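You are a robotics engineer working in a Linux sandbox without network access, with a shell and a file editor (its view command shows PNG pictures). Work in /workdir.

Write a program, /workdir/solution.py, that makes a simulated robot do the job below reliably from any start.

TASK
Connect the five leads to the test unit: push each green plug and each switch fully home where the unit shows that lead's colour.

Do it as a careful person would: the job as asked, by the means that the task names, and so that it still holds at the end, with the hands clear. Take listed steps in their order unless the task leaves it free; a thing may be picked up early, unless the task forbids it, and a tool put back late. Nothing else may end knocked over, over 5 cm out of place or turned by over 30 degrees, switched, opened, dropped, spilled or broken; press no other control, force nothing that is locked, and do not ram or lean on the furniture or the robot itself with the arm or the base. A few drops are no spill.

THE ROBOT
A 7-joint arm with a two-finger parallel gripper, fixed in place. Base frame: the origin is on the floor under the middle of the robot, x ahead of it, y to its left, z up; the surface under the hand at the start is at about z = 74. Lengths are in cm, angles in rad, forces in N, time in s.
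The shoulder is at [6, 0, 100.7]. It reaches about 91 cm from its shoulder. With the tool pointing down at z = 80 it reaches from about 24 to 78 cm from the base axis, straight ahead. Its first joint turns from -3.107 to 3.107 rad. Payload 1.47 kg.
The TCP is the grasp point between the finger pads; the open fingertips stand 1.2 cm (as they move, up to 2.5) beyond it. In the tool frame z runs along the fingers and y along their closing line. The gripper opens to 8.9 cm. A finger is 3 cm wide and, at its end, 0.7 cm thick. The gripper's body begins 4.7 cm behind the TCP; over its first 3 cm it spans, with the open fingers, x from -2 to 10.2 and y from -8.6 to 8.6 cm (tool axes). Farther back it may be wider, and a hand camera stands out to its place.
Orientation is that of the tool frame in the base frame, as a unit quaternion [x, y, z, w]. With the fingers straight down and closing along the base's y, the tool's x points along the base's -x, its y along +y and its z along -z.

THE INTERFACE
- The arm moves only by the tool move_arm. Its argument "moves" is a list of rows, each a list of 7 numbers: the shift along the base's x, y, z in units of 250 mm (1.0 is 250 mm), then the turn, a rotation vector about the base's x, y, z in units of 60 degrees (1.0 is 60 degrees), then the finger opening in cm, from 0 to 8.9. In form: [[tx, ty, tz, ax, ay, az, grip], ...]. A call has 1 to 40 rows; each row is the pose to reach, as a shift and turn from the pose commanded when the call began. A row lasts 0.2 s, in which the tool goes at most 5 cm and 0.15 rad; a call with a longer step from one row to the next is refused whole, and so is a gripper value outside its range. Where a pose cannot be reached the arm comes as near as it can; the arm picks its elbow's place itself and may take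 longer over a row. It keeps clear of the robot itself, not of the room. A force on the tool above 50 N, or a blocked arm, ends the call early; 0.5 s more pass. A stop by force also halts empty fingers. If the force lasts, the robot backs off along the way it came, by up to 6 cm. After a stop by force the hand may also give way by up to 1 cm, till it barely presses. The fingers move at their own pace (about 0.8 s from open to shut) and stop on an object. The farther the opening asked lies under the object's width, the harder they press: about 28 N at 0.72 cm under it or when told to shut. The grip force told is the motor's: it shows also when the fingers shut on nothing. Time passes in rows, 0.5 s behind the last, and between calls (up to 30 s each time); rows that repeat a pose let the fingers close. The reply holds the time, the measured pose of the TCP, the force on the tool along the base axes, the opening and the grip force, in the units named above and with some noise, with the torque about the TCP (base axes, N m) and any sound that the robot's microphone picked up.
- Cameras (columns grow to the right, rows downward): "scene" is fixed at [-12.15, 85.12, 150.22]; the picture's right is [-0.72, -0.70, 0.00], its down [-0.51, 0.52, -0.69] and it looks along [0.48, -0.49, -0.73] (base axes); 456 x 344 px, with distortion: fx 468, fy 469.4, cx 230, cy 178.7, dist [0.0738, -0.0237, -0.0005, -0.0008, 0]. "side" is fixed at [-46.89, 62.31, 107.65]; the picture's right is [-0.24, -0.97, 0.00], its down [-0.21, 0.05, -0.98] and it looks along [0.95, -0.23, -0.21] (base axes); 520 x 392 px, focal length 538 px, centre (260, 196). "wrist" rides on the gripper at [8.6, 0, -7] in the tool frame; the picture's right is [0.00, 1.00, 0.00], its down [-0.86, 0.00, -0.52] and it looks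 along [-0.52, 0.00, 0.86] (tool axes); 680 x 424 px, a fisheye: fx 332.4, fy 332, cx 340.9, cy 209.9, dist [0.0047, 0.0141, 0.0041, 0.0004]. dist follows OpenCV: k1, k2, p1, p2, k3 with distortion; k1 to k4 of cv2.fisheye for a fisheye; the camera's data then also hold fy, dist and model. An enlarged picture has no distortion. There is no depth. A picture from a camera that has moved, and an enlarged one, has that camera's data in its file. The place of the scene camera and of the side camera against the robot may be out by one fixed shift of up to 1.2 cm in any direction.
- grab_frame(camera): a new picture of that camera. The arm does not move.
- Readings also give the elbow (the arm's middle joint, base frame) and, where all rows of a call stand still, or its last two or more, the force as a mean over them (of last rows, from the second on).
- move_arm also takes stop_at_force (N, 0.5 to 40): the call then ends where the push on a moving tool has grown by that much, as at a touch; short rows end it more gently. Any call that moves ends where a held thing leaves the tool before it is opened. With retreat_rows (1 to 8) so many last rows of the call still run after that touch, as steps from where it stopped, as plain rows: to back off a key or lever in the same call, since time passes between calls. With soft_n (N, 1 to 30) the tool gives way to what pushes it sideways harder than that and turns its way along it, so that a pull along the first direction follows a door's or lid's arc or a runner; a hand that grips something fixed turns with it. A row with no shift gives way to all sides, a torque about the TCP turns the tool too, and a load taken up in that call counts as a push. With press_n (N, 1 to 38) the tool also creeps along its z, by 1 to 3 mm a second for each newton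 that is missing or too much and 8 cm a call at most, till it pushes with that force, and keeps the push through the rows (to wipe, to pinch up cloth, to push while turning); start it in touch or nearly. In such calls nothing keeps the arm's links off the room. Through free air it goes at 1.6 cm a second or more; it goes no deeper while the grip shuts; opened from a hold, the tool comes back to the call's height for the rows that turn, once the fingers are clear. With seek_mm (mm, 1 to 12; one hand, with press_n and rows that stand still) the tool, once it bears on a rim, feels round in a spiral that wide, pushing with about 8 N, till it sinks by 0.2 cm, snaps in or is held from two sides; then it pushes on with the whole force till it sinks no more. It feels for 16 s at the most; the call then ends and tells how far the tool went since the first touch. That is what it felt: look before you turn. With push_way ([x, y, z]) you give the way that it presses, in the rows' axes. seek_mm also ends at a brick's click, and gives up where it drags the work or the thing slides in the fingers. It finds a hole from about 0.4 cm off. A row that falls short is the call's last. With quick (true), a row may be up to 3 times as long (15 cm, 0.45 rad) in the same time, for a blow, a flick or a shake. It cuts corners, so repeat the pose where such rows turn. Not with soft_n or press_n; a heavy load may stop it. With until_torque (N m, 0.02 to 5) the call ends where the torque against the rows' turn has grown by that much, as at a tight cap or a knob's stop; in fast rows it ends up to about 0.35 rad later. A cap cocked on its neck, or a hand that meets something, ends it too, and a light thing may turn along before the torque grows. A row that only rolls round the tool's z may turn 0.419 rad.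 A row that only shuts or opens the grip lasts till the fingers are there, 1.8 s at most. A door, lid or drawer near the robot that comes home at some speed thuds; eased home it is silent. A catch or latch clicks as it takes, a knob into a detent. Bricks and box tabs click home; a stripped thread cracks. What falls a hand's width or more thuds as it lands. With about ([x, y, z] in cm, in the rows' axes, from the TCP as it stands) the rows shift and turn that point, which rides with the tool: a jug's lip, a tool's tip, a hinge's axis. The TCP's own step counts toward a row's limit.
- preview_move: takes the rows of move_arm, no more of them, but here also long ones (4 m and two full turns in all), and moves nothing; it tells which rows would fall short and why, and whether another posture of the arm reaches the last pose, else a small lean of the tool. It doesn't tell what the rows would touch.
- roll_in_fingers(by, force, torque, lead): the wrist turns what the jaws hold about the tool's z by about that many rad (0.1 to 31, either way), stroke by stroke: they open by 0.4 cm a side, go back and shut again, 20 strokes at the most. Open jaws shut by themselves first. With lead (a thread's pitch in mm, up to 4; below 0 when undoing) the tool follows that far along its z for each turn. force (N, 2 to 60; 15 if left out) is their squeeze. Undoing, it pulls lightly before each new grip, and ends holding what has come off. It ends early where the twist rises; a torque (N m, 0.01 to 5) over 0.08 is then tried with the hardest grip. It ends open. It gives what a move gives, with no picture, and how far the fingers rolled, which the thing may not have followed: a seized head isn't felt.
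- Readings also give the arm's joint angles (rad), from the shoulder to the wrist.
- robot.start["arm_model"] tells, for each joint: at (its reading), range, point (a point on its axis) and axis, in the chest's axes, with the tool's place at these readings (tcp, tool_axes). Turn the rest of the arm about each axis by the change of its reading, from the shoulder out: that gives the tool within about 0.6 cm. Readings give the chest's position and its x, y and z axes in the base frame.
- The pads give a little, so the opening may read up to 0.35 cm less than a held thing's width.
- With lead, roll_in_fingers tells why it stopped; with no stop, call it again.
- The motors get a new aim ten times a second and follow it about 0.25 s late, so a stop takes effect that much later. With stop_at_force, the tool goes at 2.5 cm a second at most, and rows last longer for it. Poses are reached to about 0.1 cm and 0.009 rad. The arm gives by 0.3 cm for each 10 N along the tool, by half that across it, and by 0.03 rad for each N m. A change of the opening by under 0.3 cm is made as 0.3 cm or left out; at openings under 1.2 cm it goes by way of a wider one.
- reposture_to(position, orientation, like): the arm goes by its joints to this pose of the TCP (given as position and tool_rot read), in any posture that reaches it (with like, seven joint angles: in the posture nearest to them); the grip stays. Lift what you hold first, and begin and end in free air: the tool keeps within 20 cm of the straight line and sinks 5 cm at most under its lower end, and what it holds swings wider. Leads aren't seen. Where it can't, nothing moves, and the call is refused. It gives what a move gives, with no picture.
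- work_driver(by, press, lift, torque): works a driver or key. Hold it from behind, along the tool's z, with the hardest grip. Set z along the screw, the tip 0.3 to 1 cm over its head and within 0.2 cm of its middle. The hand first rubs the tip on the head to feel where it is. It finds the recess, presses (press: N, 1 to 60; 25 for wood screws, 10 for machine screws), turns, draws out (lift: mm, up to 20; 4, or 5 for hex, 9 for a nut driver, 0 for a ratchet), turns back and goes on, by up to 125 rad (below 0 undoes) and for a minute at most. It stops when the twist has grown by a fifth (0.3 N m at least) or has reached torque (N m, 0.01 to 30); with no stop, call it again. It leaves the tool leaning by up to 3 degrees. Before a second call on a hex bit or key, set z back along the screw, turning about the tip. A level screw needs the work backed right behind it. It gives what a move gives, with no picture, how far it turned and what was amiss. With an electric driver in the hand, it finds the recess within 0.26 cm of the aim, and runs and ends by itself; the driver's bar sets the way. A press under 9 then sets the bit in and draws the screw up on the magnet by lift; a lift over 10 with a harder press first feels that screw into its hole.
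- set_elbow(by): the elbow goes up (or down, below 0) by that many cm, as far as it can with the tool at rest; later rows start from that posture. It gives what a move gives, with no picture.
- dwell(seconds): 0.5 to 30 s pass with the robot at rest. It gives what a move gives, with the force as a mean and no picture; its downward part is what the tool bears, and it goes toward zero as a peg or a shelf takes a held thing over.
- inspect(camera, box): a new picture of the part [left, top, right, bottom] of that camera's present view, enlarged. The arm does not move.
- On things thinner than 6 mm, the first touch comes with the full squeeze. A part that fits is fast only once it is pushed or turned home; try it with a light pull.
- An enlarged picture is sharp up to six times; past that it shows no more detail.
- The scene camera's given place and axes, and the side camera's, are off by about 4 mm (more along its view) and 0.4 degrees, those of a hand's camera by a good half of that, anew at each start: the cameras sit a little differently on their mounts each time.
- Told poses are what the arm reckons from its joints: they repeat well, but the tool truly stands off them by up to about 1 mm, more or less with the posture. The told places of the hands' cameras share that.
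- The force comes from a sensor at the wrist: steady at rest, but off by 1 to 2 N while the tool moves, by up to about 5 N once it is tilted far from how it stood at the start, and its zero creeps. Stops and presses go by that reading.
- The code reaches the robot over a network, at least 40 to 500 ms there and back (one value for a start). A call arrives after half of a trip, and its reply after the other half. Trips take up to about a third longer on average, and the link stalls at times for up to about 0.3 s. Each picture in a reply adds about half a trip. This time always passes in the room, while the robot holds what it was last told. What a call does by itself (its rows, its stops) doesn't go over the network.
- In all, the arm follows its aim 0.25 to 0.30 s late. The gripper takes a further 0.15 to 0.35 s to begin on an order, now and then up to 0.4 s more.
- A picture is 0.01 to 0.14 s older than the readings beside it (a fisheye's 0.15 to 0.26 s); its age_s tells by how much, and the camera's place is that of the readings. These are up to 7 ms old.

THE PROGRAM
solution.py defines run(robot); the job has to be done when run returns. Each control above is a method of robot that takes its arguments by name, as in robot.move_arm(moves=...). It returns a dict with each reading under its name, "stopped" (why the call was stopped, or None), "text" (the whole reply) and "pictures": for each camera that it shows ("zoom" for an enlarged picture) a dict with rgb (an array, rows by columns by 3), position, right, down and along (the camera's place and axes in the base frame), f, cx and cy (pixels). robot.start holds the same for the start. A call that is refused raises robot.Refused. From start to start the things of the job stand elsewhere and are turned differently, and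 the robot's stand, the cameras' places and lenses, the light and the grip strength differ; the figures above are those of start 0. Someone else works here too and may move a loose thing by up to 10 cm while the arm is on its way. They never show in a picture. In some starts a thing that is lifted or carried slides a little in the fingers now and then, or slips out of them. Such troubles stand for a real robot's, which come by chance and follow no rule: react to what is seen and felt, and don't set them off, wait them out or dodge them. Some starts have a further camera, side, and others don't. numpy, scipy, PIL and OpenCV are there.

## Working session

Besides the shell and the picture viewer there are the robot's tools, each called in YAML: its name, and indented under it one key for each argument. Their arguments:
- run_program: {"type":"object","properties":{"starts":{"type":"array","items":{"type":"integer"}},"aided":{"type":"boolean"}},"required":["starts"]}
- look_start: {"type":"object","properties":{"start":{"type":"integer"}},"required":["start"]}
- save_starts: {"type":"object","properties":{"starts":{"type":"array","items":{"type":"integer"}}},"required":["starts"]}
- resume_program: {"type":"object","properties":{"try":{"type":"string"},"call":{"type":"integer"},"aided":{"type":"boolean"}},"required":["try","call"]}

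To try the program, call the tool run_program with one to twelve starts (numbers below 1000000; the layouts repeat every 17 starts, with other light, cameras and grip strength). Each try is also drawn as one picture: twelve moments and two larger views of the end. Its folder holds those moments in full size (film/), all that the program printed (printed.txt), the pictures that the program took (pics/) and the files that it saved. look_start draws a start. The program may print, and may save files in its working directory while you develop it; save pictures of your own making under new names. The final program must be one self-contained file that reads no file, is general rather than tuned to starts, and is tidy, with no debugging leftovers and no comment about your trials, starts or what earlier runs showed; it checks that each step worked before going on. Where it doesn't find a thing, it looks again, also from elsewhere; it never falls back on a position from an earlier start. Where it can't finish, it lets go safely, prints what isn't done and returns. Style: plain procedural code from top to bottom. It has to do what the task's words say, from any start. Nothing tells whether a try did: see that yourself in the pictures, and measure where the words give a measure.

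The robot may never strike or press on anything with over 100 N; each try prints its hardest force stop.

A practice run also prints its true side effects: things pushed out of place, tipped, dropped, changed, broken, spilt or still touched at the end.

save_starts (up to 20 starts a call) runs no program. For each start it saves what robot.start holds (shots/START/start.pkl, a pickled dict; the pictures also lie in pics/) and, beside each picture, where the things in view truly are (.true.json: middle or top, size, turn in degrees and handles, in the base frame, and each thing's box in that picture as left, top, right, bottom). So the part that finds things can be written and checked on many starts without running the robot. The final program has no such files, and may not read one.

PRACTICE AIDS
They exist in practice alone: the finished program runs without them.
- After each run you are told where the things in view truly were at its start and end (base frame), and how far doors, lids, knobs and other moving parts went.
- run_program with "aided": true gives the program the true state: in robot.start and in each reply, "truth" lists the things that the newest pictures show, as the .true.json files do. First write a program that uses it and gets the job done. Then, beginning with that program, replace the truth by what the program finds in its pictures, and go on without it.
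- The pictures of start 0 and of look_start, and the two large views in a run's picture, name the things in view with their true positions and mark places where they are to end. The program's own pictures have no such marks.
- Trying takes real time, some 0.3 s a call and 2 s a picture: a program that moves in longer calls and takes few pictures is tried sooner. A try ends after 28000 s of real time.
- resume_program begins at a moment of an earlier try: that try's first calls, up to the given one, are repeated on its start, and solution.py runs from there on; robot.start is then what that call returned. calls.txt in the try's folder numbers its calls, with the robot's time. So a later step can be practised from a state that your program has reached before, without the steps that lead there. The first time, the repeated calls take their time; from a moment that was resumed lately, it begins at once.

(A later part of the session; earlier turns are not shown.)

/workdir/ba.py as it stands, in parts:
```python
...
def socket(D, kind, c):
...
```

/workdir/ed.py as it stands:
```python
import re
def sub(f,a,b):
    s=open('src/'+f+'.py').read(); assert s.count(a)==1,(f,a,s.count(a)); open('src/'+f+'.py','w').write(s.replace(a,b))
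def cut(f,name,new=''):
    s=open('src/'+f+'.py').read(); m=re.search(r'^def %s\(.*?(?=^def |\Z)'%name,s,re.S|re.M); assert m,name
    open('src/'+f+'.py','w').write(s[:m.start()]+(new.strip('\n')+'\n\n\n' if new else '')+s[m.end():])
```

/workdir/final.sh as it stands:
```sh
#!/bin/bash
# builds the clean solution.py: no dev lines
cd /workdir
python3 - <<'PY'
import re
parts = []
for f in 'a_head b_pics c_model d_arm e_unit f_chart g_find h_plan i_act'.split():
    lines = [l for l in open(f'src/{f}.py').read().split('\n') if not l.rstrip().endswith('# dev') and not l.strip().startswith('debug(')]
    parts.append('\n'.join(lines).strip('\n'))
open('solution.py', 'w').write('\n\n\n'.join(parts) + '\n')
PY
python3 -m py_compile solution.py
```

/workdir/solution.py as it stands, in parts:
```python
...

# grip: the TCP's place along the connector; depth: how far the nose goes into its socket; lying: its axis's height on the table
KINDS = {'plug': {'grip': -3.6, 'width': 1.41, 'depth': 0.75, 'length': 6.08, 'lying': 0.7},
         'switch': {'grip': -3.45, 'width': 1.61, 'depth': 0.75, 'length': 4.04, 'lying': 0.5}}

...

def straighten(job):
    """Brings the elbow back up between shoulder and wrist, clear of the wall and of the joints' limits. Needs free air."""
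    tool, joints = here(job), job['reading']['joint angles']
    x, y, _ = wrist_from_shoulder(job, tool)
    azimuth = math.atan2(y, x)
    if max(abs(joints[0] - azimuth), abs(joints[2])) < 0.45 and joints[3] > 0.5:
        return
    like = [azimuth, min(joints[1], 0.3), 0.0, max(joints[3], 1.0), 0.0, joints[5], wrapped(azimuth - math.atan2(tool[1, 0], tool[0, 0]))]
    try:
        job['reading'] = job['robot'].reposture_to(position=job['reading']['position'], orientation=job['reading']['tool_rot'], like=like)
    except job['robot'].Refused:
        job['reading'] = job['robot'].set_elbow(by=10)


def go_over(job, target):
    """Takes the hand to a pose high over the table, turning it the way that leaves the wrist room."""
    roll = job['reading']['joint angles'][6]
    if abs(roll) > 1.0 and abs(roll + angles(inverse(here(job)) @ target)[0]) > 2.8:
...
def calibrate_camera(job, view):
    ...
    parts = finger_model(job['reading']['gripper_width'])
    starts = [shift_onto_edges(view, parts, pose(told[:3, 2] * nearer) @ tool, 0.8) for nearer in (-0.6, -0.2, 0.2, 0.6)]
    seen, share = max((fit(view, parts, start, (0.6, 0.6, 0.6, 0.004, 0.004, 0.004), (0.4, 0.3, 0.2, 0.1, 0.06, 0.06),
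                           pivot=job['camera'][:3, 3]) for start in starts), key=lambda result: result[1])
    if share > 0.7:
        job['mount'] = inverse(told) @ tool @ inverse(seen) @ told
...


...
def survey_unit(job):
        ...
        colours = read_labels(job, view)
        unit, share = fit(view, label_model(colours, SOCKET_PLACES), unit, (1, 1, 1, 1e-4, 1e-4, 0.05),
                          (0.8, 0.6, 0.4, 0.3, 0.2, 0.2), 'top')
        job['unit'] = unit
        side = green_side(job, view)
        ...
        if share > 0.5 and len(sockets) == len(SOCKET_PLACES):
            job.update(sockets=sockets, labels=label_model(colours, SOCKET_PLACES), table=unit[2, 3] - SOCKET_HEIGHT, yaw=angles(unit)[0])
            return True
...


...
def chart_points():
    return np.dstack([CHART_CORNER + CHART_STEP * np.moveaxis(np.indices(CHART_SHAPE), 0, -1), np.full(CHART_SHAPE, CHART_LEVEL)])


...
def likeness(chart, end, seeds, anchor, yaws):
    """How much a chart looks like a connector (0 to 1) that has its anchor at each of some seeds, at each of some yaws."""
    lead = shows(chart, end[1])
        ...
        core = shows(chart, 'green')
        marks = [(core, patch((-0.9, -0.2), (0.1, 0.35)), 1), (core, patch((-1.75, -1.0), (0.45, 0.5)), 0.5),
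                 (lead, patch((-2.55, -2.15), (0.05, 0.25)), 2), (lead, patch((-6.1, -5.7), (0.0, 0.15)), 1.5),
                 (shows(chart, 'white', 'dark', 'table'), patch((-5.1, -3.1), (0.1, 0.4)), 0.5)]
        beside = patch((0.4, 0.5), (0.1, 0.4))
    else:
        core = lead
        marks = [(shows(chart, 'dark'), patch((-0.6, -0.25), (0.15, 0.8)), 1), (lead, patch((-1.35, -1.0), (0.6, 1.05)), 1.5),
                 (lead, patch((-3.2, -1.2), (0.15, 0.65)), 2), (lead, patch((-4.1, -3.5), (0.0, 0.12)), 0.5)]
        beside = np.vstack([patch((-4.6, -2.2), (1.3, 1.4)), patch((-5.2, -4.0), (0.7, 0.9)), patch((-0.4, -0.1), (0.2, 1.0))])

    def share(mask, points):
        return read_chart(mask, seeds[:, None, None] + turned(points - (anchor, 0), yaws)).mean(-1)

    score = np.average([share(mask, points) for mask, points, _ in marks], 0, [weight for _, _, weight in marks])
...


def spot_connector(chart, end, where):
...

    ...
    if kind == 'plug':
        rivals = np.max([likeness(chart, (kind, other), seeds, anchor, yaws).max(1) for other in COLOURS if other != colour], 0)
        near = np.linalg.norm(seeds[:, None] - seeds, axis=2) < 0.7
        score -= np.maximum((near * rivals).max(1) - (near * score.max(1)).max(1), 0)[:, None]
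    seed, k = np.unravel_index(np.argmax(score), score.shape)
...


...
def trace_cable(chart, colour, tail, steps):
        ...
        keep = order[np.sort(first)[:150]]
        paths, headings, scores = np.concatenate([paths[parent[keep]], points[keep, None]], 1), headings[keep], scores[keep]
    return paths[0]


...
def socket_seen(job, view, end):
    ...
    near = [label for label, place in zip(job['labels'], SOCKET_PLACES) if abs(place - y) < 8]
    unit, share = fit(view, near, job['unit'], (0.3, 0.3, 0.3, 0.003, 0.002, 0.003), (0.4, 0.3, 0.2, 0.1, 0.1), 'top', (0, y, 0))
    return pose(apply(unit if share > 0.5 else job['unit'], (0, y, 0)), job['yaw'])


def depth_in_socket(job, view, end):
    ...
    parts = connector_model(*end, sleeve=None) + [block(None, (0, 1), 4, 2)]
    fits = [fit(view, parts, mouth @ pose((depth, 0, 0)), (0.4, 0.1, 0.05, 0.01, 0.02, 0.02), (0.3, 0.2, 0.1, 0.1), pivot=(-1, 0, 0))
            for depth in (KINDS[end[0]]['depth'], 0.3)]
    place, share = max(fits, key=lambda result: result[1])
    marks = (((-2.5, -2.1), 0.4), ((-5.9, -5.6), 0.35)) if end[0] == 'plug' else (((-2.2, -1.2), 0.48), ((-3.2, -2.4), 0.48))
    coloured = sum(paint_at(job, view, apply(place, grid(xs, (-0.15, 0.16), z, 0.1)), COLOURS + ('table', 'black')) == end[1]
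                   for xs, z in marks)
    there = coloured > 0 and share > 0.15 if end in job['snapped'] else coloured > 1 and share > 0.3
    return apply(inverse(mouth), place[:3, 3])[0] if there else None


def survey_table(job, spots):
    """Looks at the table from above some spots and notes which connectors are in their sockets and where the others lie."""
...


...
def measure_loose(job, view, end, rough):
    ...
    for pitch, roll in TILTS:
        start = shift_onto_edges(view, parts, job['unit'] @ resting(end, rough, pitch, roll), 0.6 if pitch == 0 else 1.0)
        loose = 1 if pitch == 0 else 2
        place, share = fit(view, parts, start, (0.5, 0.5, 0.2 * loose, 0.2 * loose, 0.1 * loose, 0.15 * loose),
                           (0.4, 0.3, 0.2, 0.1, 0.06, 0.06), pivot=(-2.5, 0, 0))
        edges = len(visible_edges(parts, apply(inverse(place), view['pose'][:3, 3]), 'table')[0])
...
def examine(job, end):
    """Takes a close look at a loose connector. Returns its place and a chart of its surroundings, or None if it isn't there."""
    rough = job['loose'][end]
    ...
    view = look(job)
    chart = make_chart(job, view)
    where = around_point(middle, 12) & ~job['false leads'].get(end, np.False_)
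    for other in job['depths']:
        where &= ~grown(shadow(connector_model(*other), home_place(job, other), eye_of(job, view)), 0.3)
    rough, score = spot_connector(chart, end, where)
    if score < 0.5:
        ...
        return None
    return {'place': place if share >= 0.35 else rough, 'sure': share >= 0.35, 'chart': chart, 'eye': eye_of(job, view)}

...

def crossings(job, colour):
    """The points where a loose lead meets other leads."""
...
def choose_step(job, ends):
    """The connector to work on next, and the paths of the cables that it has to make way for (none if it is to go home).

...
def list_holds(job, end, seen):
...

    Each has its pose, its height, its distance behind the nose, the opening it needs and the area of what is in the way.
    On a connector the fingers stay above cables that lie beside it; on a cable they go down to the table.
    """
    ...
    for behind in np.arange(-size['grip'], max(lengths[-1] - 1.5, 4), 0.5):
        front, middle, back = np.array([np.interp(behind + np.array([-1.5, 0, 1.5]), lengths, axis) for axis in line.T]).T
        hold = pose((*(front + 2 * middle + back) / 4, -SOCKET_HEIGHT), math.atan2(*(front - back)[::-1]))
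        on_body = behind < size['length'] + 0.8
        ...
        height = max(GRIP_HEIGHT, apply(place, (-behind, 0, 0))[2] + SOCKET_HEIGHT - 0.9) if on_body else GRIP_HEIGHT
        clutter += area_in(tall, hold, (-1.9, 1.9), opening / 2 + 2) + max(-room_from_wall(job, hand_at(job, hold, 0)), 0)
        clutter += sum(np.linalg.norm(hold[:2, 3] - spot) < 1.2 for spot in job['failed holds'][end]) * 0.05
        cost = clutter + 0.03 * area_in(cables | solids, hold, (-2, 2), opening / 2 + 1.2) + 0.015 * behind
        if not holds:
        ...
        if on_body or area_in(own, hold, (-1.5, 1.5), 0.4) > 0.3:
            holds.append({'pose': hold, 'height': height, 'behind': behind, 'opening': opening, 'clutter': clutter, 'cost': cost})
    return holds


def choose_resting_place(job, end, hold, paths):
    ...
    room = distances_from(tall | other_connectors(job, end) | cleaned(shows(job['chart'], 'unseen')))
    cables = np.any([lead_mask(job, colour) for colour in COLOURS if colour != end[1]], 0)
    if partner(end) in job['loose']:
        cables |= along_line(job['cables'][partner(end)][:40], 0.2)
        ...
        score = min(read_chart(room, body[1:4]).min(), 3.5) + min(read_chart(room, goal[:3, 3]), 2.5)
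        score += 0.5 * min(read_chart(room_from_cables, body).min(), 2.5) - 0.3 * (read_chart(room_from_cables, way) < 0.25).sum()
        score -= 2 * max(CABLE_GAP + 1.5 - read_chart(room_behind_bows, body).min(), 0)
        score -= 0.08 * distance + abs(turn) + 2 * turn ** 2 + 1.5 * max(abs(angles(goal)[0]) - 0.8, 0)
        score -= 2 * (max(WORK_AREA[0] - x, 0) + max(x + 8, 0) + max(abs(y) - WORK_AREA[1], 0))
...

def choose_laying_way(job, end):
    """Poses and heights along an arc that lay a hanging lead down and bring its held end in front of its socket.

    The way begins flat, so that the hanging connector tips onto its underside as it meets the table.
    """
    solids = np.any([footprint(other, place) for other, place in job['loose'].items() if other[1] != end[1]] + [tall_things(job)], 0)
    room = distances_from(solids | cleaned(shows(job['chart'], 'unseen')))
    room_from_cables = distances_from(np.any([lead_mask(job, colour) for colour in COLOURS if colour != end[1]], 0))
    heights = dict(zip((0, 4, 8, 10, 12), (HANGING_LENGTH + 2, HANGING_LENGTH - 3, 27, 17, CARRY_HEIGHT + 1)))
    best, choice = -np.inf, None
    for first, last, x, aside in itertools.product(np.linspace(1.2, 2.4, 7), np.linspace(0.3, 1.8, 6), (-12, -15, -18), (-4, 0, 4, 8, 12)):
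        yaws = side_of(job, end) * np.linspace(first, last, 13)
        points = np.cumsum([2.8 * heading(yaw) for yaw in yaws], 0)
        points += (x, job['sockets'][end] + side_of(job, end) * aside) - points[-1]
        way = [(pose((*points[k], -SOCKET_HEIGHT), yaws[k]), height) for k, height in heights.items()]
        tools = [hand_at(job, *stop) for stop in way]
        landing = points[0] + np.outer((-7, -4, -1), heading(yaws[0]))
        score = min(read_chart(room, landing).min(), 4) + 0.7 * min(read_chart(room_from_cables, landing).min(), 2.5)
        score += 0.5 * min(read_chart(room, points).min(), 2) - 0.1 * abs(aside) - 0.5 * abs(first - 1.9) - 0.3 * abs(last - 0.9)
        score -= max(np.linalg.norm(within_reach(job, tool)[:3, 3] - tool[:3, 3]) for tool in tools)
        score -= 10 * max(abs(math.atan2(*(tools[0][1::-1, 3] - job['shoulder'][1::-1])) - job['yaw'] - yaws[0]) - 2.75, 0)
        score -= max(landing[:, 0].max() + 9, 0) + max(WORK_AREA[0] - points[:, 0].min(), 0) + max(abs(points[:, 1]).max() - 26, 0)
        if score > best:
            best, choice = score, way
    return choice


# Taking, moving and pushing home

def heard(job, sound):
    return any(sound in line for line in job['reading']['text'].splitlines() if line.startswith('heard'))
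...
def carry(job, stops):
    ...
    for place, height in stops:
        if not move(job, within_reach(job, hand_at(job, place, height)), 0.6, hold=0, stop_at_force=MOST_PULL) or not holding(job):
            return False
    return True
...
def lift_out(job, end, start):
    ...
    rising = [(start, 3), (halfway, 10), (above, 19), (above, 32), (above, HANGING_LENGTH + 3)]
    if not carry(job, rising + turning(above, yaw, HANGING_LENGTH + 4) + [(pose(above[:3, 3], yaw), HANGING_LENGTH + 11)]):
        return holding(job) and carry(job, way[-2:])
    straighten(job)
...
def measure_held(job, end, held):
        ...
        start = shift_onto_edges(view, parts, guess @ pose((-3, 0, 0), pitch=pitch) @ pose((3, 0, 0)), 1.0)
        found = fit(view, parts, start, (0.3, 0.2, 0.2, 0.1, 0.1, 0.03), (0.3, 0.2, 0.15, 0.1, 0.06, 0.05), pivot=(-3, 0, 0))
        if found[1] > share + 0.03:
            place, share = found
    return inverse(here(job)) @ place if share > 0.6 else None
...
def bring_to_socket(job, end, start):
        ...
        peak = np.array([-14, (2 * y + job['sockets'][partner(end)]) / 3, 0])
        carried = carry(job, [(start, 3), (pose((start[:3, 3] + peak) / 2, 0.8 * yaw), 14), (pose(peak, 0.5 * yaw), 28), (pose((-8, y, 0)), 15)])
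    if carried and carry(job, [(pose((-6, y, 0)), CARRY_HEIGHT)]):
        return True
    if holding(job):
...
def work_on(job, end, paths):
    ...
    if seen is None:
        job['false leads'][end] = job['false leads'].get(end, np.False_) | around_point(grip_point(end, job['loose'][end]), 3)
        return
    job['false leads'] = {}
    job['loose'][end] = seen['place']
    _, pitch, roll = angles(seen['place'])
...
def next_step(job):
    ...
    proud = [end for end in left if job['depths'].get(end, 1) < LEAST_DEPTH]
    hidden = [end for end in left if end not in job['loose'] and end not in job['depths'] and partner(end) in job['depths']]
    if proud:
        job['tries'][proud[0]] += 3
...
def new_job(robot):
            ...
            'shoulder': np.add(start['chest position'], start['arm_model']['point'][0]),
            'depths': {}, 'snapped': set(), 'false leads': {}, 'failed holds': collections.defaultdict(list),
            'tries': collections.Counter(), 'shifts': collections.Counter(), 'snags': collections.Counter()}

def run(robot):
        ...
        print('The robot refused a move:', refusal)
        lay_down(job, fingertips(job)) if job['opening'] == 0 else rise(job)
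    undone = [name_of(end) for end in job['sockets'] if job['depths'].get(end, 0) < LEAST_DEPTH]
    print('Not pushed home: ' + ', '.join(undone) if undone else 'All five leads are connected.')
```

```bash
cd /workdir; cat > tidy1.py <<'EOF'
from ed import *
sub('a_head', "# grip: the TCP's place along the connector; depth: how far the nose goes into its socket; lying: its axis's height on the table\n",
"# grip: the TCP's place along the connector; depth: how far the nose goes into its socket;\n# lying: the height of its axis when it lies on the table\n")

cut('d_arm', 'straighten', '''
def straighten(job):
    """Brings the elbow back up between shoulder and wrist, clear of the wall and the joints' limits. Needs free air."""
    robot, reading, tool = job['robot'], job['reading'], here(job)
    joints = reading['joint angles']
    x, y, _ = wrist_from_shoulder(job, tool)
    azimuth = math.atan2(y, x)
    if max(abs(joints[0] - azimuth), abs(joints[2])) < 0.45 and joints[3] > 0.5:
        return
    roll = wrapped(azimuth - math.atan2(tool[1, 0], tool[0, 0]))
    like = [azimuth, min(joints[1], 0.3), 0.0, max(joints[3], 1.0), 0.0, joints[5], roll]
    try:
        job['reading'] = robot.reposture_to(position=reading['position'], orientation=reading['tool_rot'], like=like)
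    except robot.Refused:
        job['reading'] = robot.set_elbow(by=10)
    debug('    straighten', np.array(joints), np.array(job['reading']['joint angles']), distance_to(job, tool))
''')

sub('e_unit', '''    starts = [shift_onto_edges(view, parts, pose(told[:3, 2] * nearer) @ tool, 0.8) for nearer in (-0.6, -0.2, 0.2, 0.6)]
    seen, share = max((fit(view, parts, start, (0.6, 0.6, 0.6, 0.004, 0.004, 0.004), (0.4, 0.3, 0.2, 0.1, 0.06, 0.06),
                           pivot=job['camera'][:3, 3]) for start in starts), key=lambda result: result[1])
''', '''    fits = []
    for nearer in (-0.6, -0.2, 0.2, 0.6):
        start = shift_onto_edges(view, parts, pose(told[:3, 2] * nearer) @ tool, 0.8)
        fits.append(fit(view, parts, start, (0.6, 0.6, 0.6, 0.004, 0.004, 0.004), (0.4, 0.3, 0.2, 0.1, 0.06, 0.06),
                        pivot=job['camera'][:3, 3]))
    seen, share = max(fits, key=lambda result: result[1])
''')
sub('e_unit', '''        unit, share = fit(view, label_model(colours, SOCKET_PLACES), unit, (1, 1, 1, 1e-4, 1e-4, 0.05),
                          (0.8, 0.6, 0.4, 0.3, 0.2, 0.2), 'top')
''', '''        labels = label_model(colours, SOCKET_PLACES)
        unit, share = fit(view, labels, unit, (1, 1, 1, 1e-4, 1e-4, 0.05), (0.8, 0.6, 0.4, 0.3, 0.2, 0.2), 'top')
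''')
sub('e_unit', "labels=label_model(colours, SOCKET_PLACES), table", "labels=labels, table")

sub('f_chart', '''    return np.dstack([CHART_CORNER + CHART_STEP * np.moveaxis(np.indices(CHART_SHAPE), 0, -1), np.full(CHART_SHAPE, CHART_LEVEL)])
''', '''    places = CHART_CORNER + CHART_STEP * np.moveaxis(np.indices(CHART_SHAPE), 0, -1)
    return np.dstack([places, np.full(CHART_SHAPE, CHART_LEVEL)])
''')
sub('f_chart', '"""How much a chart looks like a connector (0 to 1) that has its anchor at each of some seeds, at each of some yaws."""',
    '"""How much a chart looks like a connector (0 to 1) with its anchor at each of some seeds and yaws."""')
sub('f_chart', '''        marks = [(core, patch((-0.9, -0.2), (0.1, 0.35)), 1), (core, patch((-1.75, -1.0), (0.45, 0.5)), 0.5),
                 (lead, patch((-2.55, -2.15), (0.05, 0.25)), 2), (lead, patch((-6.1, -5.7), (0.0, 0.15)), 1.5),
''', '''        marks = [(core, patch((-0.9, -0.2), (0.1, 0.35)), 1),
                 (core, patch((-1.75, -1.0), (0.45, 0.5)), 0.5),
                 (lead, patch((-2.55, -2.15), (0.05, 0.25)), 2),
                 (lead, patch((-6.1, -5.7), (0.0, 0.15)), 1.5),
''')
sub('f_chart', '''        marks = [(shows(chart, 'dark'), patch((-0.6, -0.25), (0.15, 0.8)), 1), (lead, patch((-1.35, -1.0), (0.6, 1.05)), 1.5),
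                 (lead, patch((-3.2, -1.2), (0.15, 0.65)), 2), (lead, patch((-4.1, -3.5), (0.0, 0.12)), 0.5)]
        beside = np.vstack([patch((-4.6, -2.2), (1.3, 1.4)), patch((-5.2, -4.0), (0.7, 0.9)), patch((-0.4, -0.1), (0.2, 1.0))])
''', '''        marks = [(shows(chart, 'dark'), patch((-0.6, -0.25), (0.15, 0.8)), 1),
                 (lead, patch((-1.35, -1.0), (0.6, 1.05)), 1.5),
                 (lead, patch((-3.2, -1.2), (0.15, 0.65)), 2),
                 (lead, patch((-4.1, -3.5), (0.0, 0.12)), 0.5)]
        beside = np.vstack([patch((-4.6, -2.2), (1.3, 1.4)), patch((-5.2, -4.0), (0.7, 0.9)),
                            patch((-0.4, -0.1), (0.2, 1.0))])
''')
sub('f_chart', '''        rivals = np.max([likeness(chart, (kind, other), seeds, anchor, yaws).max(1) for other in COLOURS if other != colour], 0)
''', '''        rivals = np.max([likeness(chart, (kind, other), seeds, anchor, yaws).max(1)
                         for other in COLOURS if other != colour], 0)
''')
sub('f_chart', '''        paths, headings, scores = np.concatenate([paths[parent[keep]], points[keep, None]], 1), headings[keep], scores[keep]
''', '''        paths = np.concatenate([paths[parent[keep]], points[keep, None]], 1)
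        headings, scores = headings[keep], scores[keep]
''')

sub('g_find', '''    unit, share = fit(view, near, job['unit'], (0.3, 0.3, 0.3, 0.003, 0.002, 0.003), (0.4, 0.3, 0.2, 0.1, 0.1), 'top', (0, y, 0))
''', '''    unit, share = fit(view, near, job['unit'], (0.3, 0.3, 0.3, 0.003, 0.002, 0.003), (0.4, 0.3, 0.2, 0.1, 0.1),
                      'top', pivot=(0, y, 0))
''')
sub('g_find', '''    fits = [fit(view, parts, mouth @ pose((depth, 0, 0)), (0.4, 0.1, 0.05, 0.01, 0.02, 0.02), (0.3, 0.2, 0.1, 0.1), pivot=(-1, 0, 0))
            for depth in (KINDS[end[0]]['depth'], 0.3)]
''', '''    fits = [fit(view, parts, mouth @ pose((depth, 0, 0)), (0.4, 0.1, 0.05, 0.01, 0.02, 0.02), (0.3, 0.2, 0.1, 0.1),
                pivot=(-1, 0, 0)) for depth in (KINDS[end[0]]['depth'], 0.3)]
''')
sub('g_find', '''    marks = (((-2.5, -2.1), 0.4), ((-5.9, -5.6), 0.35)) if end[0] == 'plug' else (((-2.2, -1.2), 0.48), ((-3.2, -2.4), 0.48))
    coloured = sum(paint_at(job, view, apply(place, grid(xs, (-0.15, 0.16), z, 0.1)), COLOURS + ('table', 'black')) == end[1]
                   for xs, z in marks)
''', '''    marks = [apply(place, grid(xs, (-0.15, 0.16), z, 0.1)) for xs, z in KINDS[end[0]]['marks']]
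    coloured = sum(paint_at(job, view, mark, COLOURS + ('table', 'black')) == end[1] for mark in marks)
''')
sub('a_head', '''# lying: the height of its axis when it lies on the table
KINDS = {'plug': {'grip': -3.6, 'width': 1.41, 'depth': 0.75, 'length': 6.08, 'lying': 0.7},
         'switch': {'grip': -3.45, 'width': 1.61, 'depth': 0.75, 'length': 4.04, 'lying': 0.5}}
''', '''# lying: the height of its axis when it lies on the table; marks: where along it, and how high, its colour shows
KINDS = {'plug': {'grip': -3.6, 'width': 1.41, 'depth': 0.75, 'length': 6.08, 'lying': 0.7,
                  'marks': (((-2.5, -2.1), 0.4), ((-5.9, -5.6), 0.35))},
         'switch': {'grip': -3.45, 'width': 1.61, 'depth': 0.75, 'length': 4.04, 'lying': 0.5,
                    'marks': (((-2.2, -1.2), 0.48), ((-3.2, -2.4), 0.48))}}
''')

cut('g_find', 'survey_table', '''
def not_in_sockets(job, eye):
    """The cells of a chart that aren't hidden from the eye by a connector in its socket."""
    mask = np.ones(CHART_SHAPE, bool)
    for end in job['depths']:
        mask &= ~grown(shadow(connector_model(*end), home_place(job, end), eye), 0.3)
    return mask


def survey_table(job, spots):
    """Looks down from above some spots and notes which connectors are in their sockets and where the others lie."""
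    if apply(inverse(job['unit']), here(job)[:3, 3])[1] < 0:
        spots = spots[::-1]
    views = []
    for x, y in spots:
        view_from(job, (x, y, -SOCKET_HEIGHT), 26, 0)
        views.append(look(job))
    eyes = np.array([eye_of(job, view) for view in views])
    job['dev'] = []  # dev
    job['depths'] = {}
    for end, y in job['sockets'].items():
        depth = depth_in_socket(job, views[np.argmin(np.linalg.norm(eyes - (-5, y, 0), axis=1))], end)
        if depth is not None:
            job['depths'][end] = depth
    charts = [make_chart(job, view) for view in views]
    distances = [np.linalg.norm(chart_points() - eye, axis=-1) + 1000 * shows(chart, 'unseen')
                 for chart, eye in zip(charts, eyes)]
    job['chart'] = np.choose(np.argmin(distances, 0), charts)
    job['loose'] = {}
    scores = {}
    for chart, eye, distance in zip(charts, eyes, distances):
        where = (distance < 42) & not_in_sockets(job, eye)
        for end in job['sockets']:
            if end in job['depths']:
                continue
            place, score = spot_connector(chart, end, where & ~job['looked in vain'][end])
            if score > 0.55:
                score -= 0.01 * read_chart(distance, place[:3, 3])
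                if score > scores.get(end, 0):
                    scores[end], job['loose'][end] = score, place
    job['cables'] = {end: cable_of(job, job['chart'], end, place, 44) for end, place in job['loose'].items()}
    dev_survey(job, views, scores)  # dev
''')
sub('g_find', '''        start = shift_onto_edges(view, parts, job['unit'] @ resting(end, rough, pitch, roll), 0.6 if pitch == 0 else 1.0)
        loose = 1 if pitch == 0 else 2
        place, share = fit(view, parts, start, (0.5, 0.5, 0.2 * loose, 0.2 * loose, 0.1 * loose, 0.15 * loose),
''', '''        reach, slack = (0.6, 1) if pitch == 0 else (1.0, 2)
        start = shift_onto_edges(view, parts, job['unit'] @ resting(end, rough, pitch, roll), reach)
        place, share = fit(view, parts, start, (0.5, 0.5, 0.2 * slack, 0.2 * slack, 0.1 * slack, 0.15 * slack),
''')
sub('g_find', '"""Takes a close look at a loose connector. Returns its place and a chart of its surroundings, or None if it isn\'t there."""',
   '"""Looks closely at a loose connector. Returns its place and a chart of its surroundings, or None if it is gone."""')
sub('g_find', '''    chart = make_chart(job, view)
    where = around_point(middle, 12) & ~job['false leads'].get(end, np.False_)
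    for other in job['depths']:
        where &= ~grown(shadow(connector_model(*other), home_place(job, other), eye_of(job, view)), 0.3)
''', '''    chart, eye = make_chart(job, view), eye_of(job, view)
    where = around_point(middle, 12) & not_in_sockets(job, eye) & ~job['looked in vain'][end]
''')
sub('g_find', "'chart': chart, 'eye': eye_of(job, view)}", "'chart': chart, 'eye': eye}")

sub('h_plan', '"""The connector to work on next, and the paths of the cables that it has to make way for (none if it is to go home).',
    '"""The connector to work on next, and the paths of the cables it has to make way for (none if it is to go home).')
sub('h_plan', "    Each has its pose, its height, its distance behind the nose, the opening it needs and the area of what is in the way.\n",
    "    Each has its pose, height and distance behind the nose, the opening it needs and the area of what is in the way.\n")
sub('h_plan', '''        front, middle, back = np.array([np.interp(behind + np.array([-1.5, 0, 1.5]), lengths, axis) for axis in line.T]).T
''', '''        spanned = (behind - 1.5, behind, behind + 1.5)
        front, middle, back = np.array([np.interp(spanned, lengths, axis) for axis in line.T]).T
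''')
sub('h_plan', '''        clutter += area_in(tall, hold, (-1.9, 1.9), opening / 2 + 2) + max(-room_from_wall(job, hand_at(job, hold, 0)), 0)
''', '''        clutter += area_in(tall, hold, (-1.9, 1.9), opening / 2 + 2)
        clutter += max(-room_from_wall(job, hand_at(job, hold, 0)), 0)
''')
sub('h_plan', '''            holds.append({'pose': hold, 'height': height, 'behind': behind, 'opening': opening, 'clutter': clutter, 'cost': cost})
''', '''            holds.append({'pose': hold, 'height': height, 'behind': behind, 'opening': opening,
                          'clutter': clutter, 'cost': cost})
''')
sub('h_plan', '''        score += 0.5 * min(read_chart(room_from_cables, body).min(), 2.5) - 0.3 * (read_chart(room_from_cables, way) < 0.25).sum()
''', '''        score += 0.5 * min(read_chart(room_from_cables, body).min(), 2.5)
        score -= 0.3 * (read_chart(room_from_cables, way) < 0.25).sum()
''')
cut('h_plan', 'choose_laying_way', '''
def choose_laying_way(job, end):
    """Poses and heights along an arc that lay a hanging lead down and bring its held end in front of its socket.

    The way begins flat, so that the hanging connector tips onto its underside as it meets the table.
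    """
    solids = [footprint(other, place) for other, place in job['loose'].items() if other[1] != end[1]]
    room = distances_from(np.any(solids + [tall_things(job), cleaned(shows(job['chart'], 'unseen'))], 0))
    room_from_cables = distances_from(other_leads(job, end[1]))
    heights = {0: HANGING_LENGTH + 2, 4: HANGING_LENGTH - 3, 8: 27, 10: 17, 12: CARRY_HEIGHT + 1}
    arcs = itertools.product(np.linspace(1.2, 2.4, 7), np.linspace(0.3, 1.8, 6), (-12, -15, -18), (-4, 0, 4, 8, 12))
    best, choice = -np.inf, None
    for first, last, x, aside in arcs:
        yaws = side_of(job, end) * np.linspace(first, last, 13)
        points = np.cumsum([2.8 * heading(yaw) for yaw in yaws], 0)
        points += (x, job['sockets'][end] + side_of(job, end) * aside) - points[-1]
        way = [(pose((*points[k], -SOCKET_HEIGHT), yaws[k]), height) for k, height in heights.items()]
        tools = [hand_at(job, *stop) for stop in way]
        wrist_roll = math.atan2(*(tools[0][1::-1, 3] - job['shoulder'][1::-1])) - job['yaw'] - yaws[0]
        landing = points[0] + np.outer((-7, -4, -1), heading(yaws[0]))
        score = min(read_chart(room, landing).min(), 4) + 0.7 * min(read_chart(room_from_cables, landing).min(), 2.5)
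        score += 0.5 * min(read_chart(room, points).min(), 2)
        score -= 0.1 * abs(aside) + 0.5 * abs(first - 1.9) + 0.3 * abs(last - 0.9)
        score -= max(np.linalg.norm(within_reach(job, tool)[:3, 3] - tool[:3, 3]) for tool in tools)
        score -= 10 * max(abs(wrist_roll) - 2.75, 0) + max(landing[:, 0].max() + 9, 0)
        score -= max(WORK_AREA[0] - points[:, 0].min(), 0) + max(abs(points[:, 1]).max() - 26, 0)
        if score > best:
            best, choice = score, way
    return choice
''')
cut('h_plan', 'crossings', '''
def other_leads(job, colour):
    return np.any([lead_mask(job, other) for other in COLOURS if other != colour], 0)


def crossings(job, colour):
    """The points where a loose lead meets other leads."""
    line = np.vstack([job['cables'][end] for end in job['loose'] if end[1] == colour])
    return line[read_chart(grown(other_leads(job, colour), 0.3), line)]
''')
sub('h_plan', "    cables = np.any([lead_mask(job, colour) for colour in COLOURS if colour != end[1]], 0)\n", "    cables = other_leads(job, end[1])\n")

sub('i_act', '''        if not move(job, within_reach(job, hand_at(job, place, height)), 0.6, hold=0, stop_at_force=MOST_PULL) or not holding(job):
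''', '''        target = within_reach(job, hand_at(job, place, height))
        if not move(job, target, 0.6, hold=0, stop_at_force=MOST_PULL) or not holding(job):
''')
sub('i_act', '''    if not carry(job, rising + turning(above, yaw, HANGING_LENGTH + 4) + [(pose(above[:3, 3], yaw), HANGING_LENGTH + 11)]):
''', '''    rising += turning(above, yaw, HANGING_LENGTH + 4) + [(pose(above[:3, 3], yaw), HANGING_LENGTH + 11)]
    if not carry(job, rising):
''')
sub('i_act', '''        found = fit(view, parts, start, (0.3, 0.2, 0.2, 0.1, 0.1, 0.03), (0.3, 0.2, 0.15, 0.1, 0.06, 0.05), pivot=(-3, 0, 0))
''', '''        found = fit(view, parts, start, (0.3, 0.2, 0.2, 0.1, 0.1, 0.03), (0.3, 0.2, 0.15, 0.1, 0.06, 0.05),
                    pivot=(-3, 0, 0))
''')
sub('i_act', '''        carried = carry(job, [(start, 3), (pose((start[:3, 3] + peak) / 2, 0.8 * yaw), 14), (pose(peak, 0.5 * yaw), 28), (pose((-8, y, 0)), 15)])
''', '''        carried = carry(job, [(start, 3), (pose((start[:3, 3] + peak) / 2, 0.8 * yaw), 14),
                              (pose(peak, 0.5 * yaw), 28), (pose((-8, y, 0)), 15)])
''')
sub('i_act', '''        job['false leads'][end] = job['false leads'].get(end, np.False_) | around_point(grip_point(end, job['loose'][end]), 3)
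        return
    job['false leads'] = {}
''', '''        job['looked in vain'][end] |= around_point(grip_point(end, job['loose'][end]), 3)
        return
    job['looked in vain'].clear()
''')
sub('i_act', '''    hidden = [end for end in left if end not in job['loose'] and end not in job['depths'] and partner(end) in job['depths']]
''', '''    hidden = [end for end in left if end not in job['loose'] | job['depths'] and partner(end) in job['depths']]
''')
sub('i_act', "        job['false leads'] = {}\n", "        job['looked in vain'].clear()\n")
sub('i_act', '''            'depths': {}, 'snapped': set(), 'false leads': {}, 'failed holds': collections.defaultdict(list),
''', '''            'depths': {}, 'snapped': set(), 'failed holds': collections.defaultdict(list),
            'looked in vain': collections.defaultdict(lambda: np.zeros(CHART_SHAPE, bool)),
''')
sub('i_act', '''        lay_down(job, fingertips(job)) if job['opening'] == 0 else rise(job)
''', '''        if job['opening'] == 0:
            lay_down(job, fingertips(job))
        rise(job)
''')
EOF
python3 tidy1.py && ./final.sh && awk 'length>120 {print NR": "$0}' solution.py; grep -n "false leads\|dev\|debug\|say(" solution.py
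python3 - <<'EOF'
import ast,re,builtins
src=open('/workdir/solution.py').read(); t=ast.parse(src)
top=[n.name for n in t.body if isinstance(n,ast.FunctionDef)]+[x.id for n in t.body if isinstance(n,ast.Assign) for x in n.targets]
for n in top:
    if len(re.findall(r'\b%s\b'%n,src))<2: print('unused',n)
imports={'collections','itertools','math','cv2','np','ConvexHull','Rotation'}
for f in t.body:
    if isinstance(f,ast.FunctionDef):
        st={n.id for n in ast.walk(f) if isinstance(n,ast.Name) and isinstance(n.ctx,ast.Store)}|{a.arg for n in ast.walk(f) if isinstance(n,ast.arguments) for a in n.args+([n.vararg] if n.vararg else [])+([n.kwarg] if n.kwarg else [])}|{n.name for n in ast.walk(f) if isinstance(n,(ast.FunctionDef,ast.ExceptHandler)) and n is not f and n.name}
        ld={n.id for n in ast.walk(f) if isinstance(n,ast.Name) and isinstance(n.ctx,ast.Load)}
        if st-ld-{'_'}: print(f.name,'unused locals',st-ld-{'_'})
        if ld-st-set(top)-imports-set(dir(builtins)): print(f.name,'undefined',ld-st-set(top)-imports-set(dir(builtins)))
        if st&set(top): print(f.name,'shadows',st&set(top))
EOF
```

```text
unused run
```

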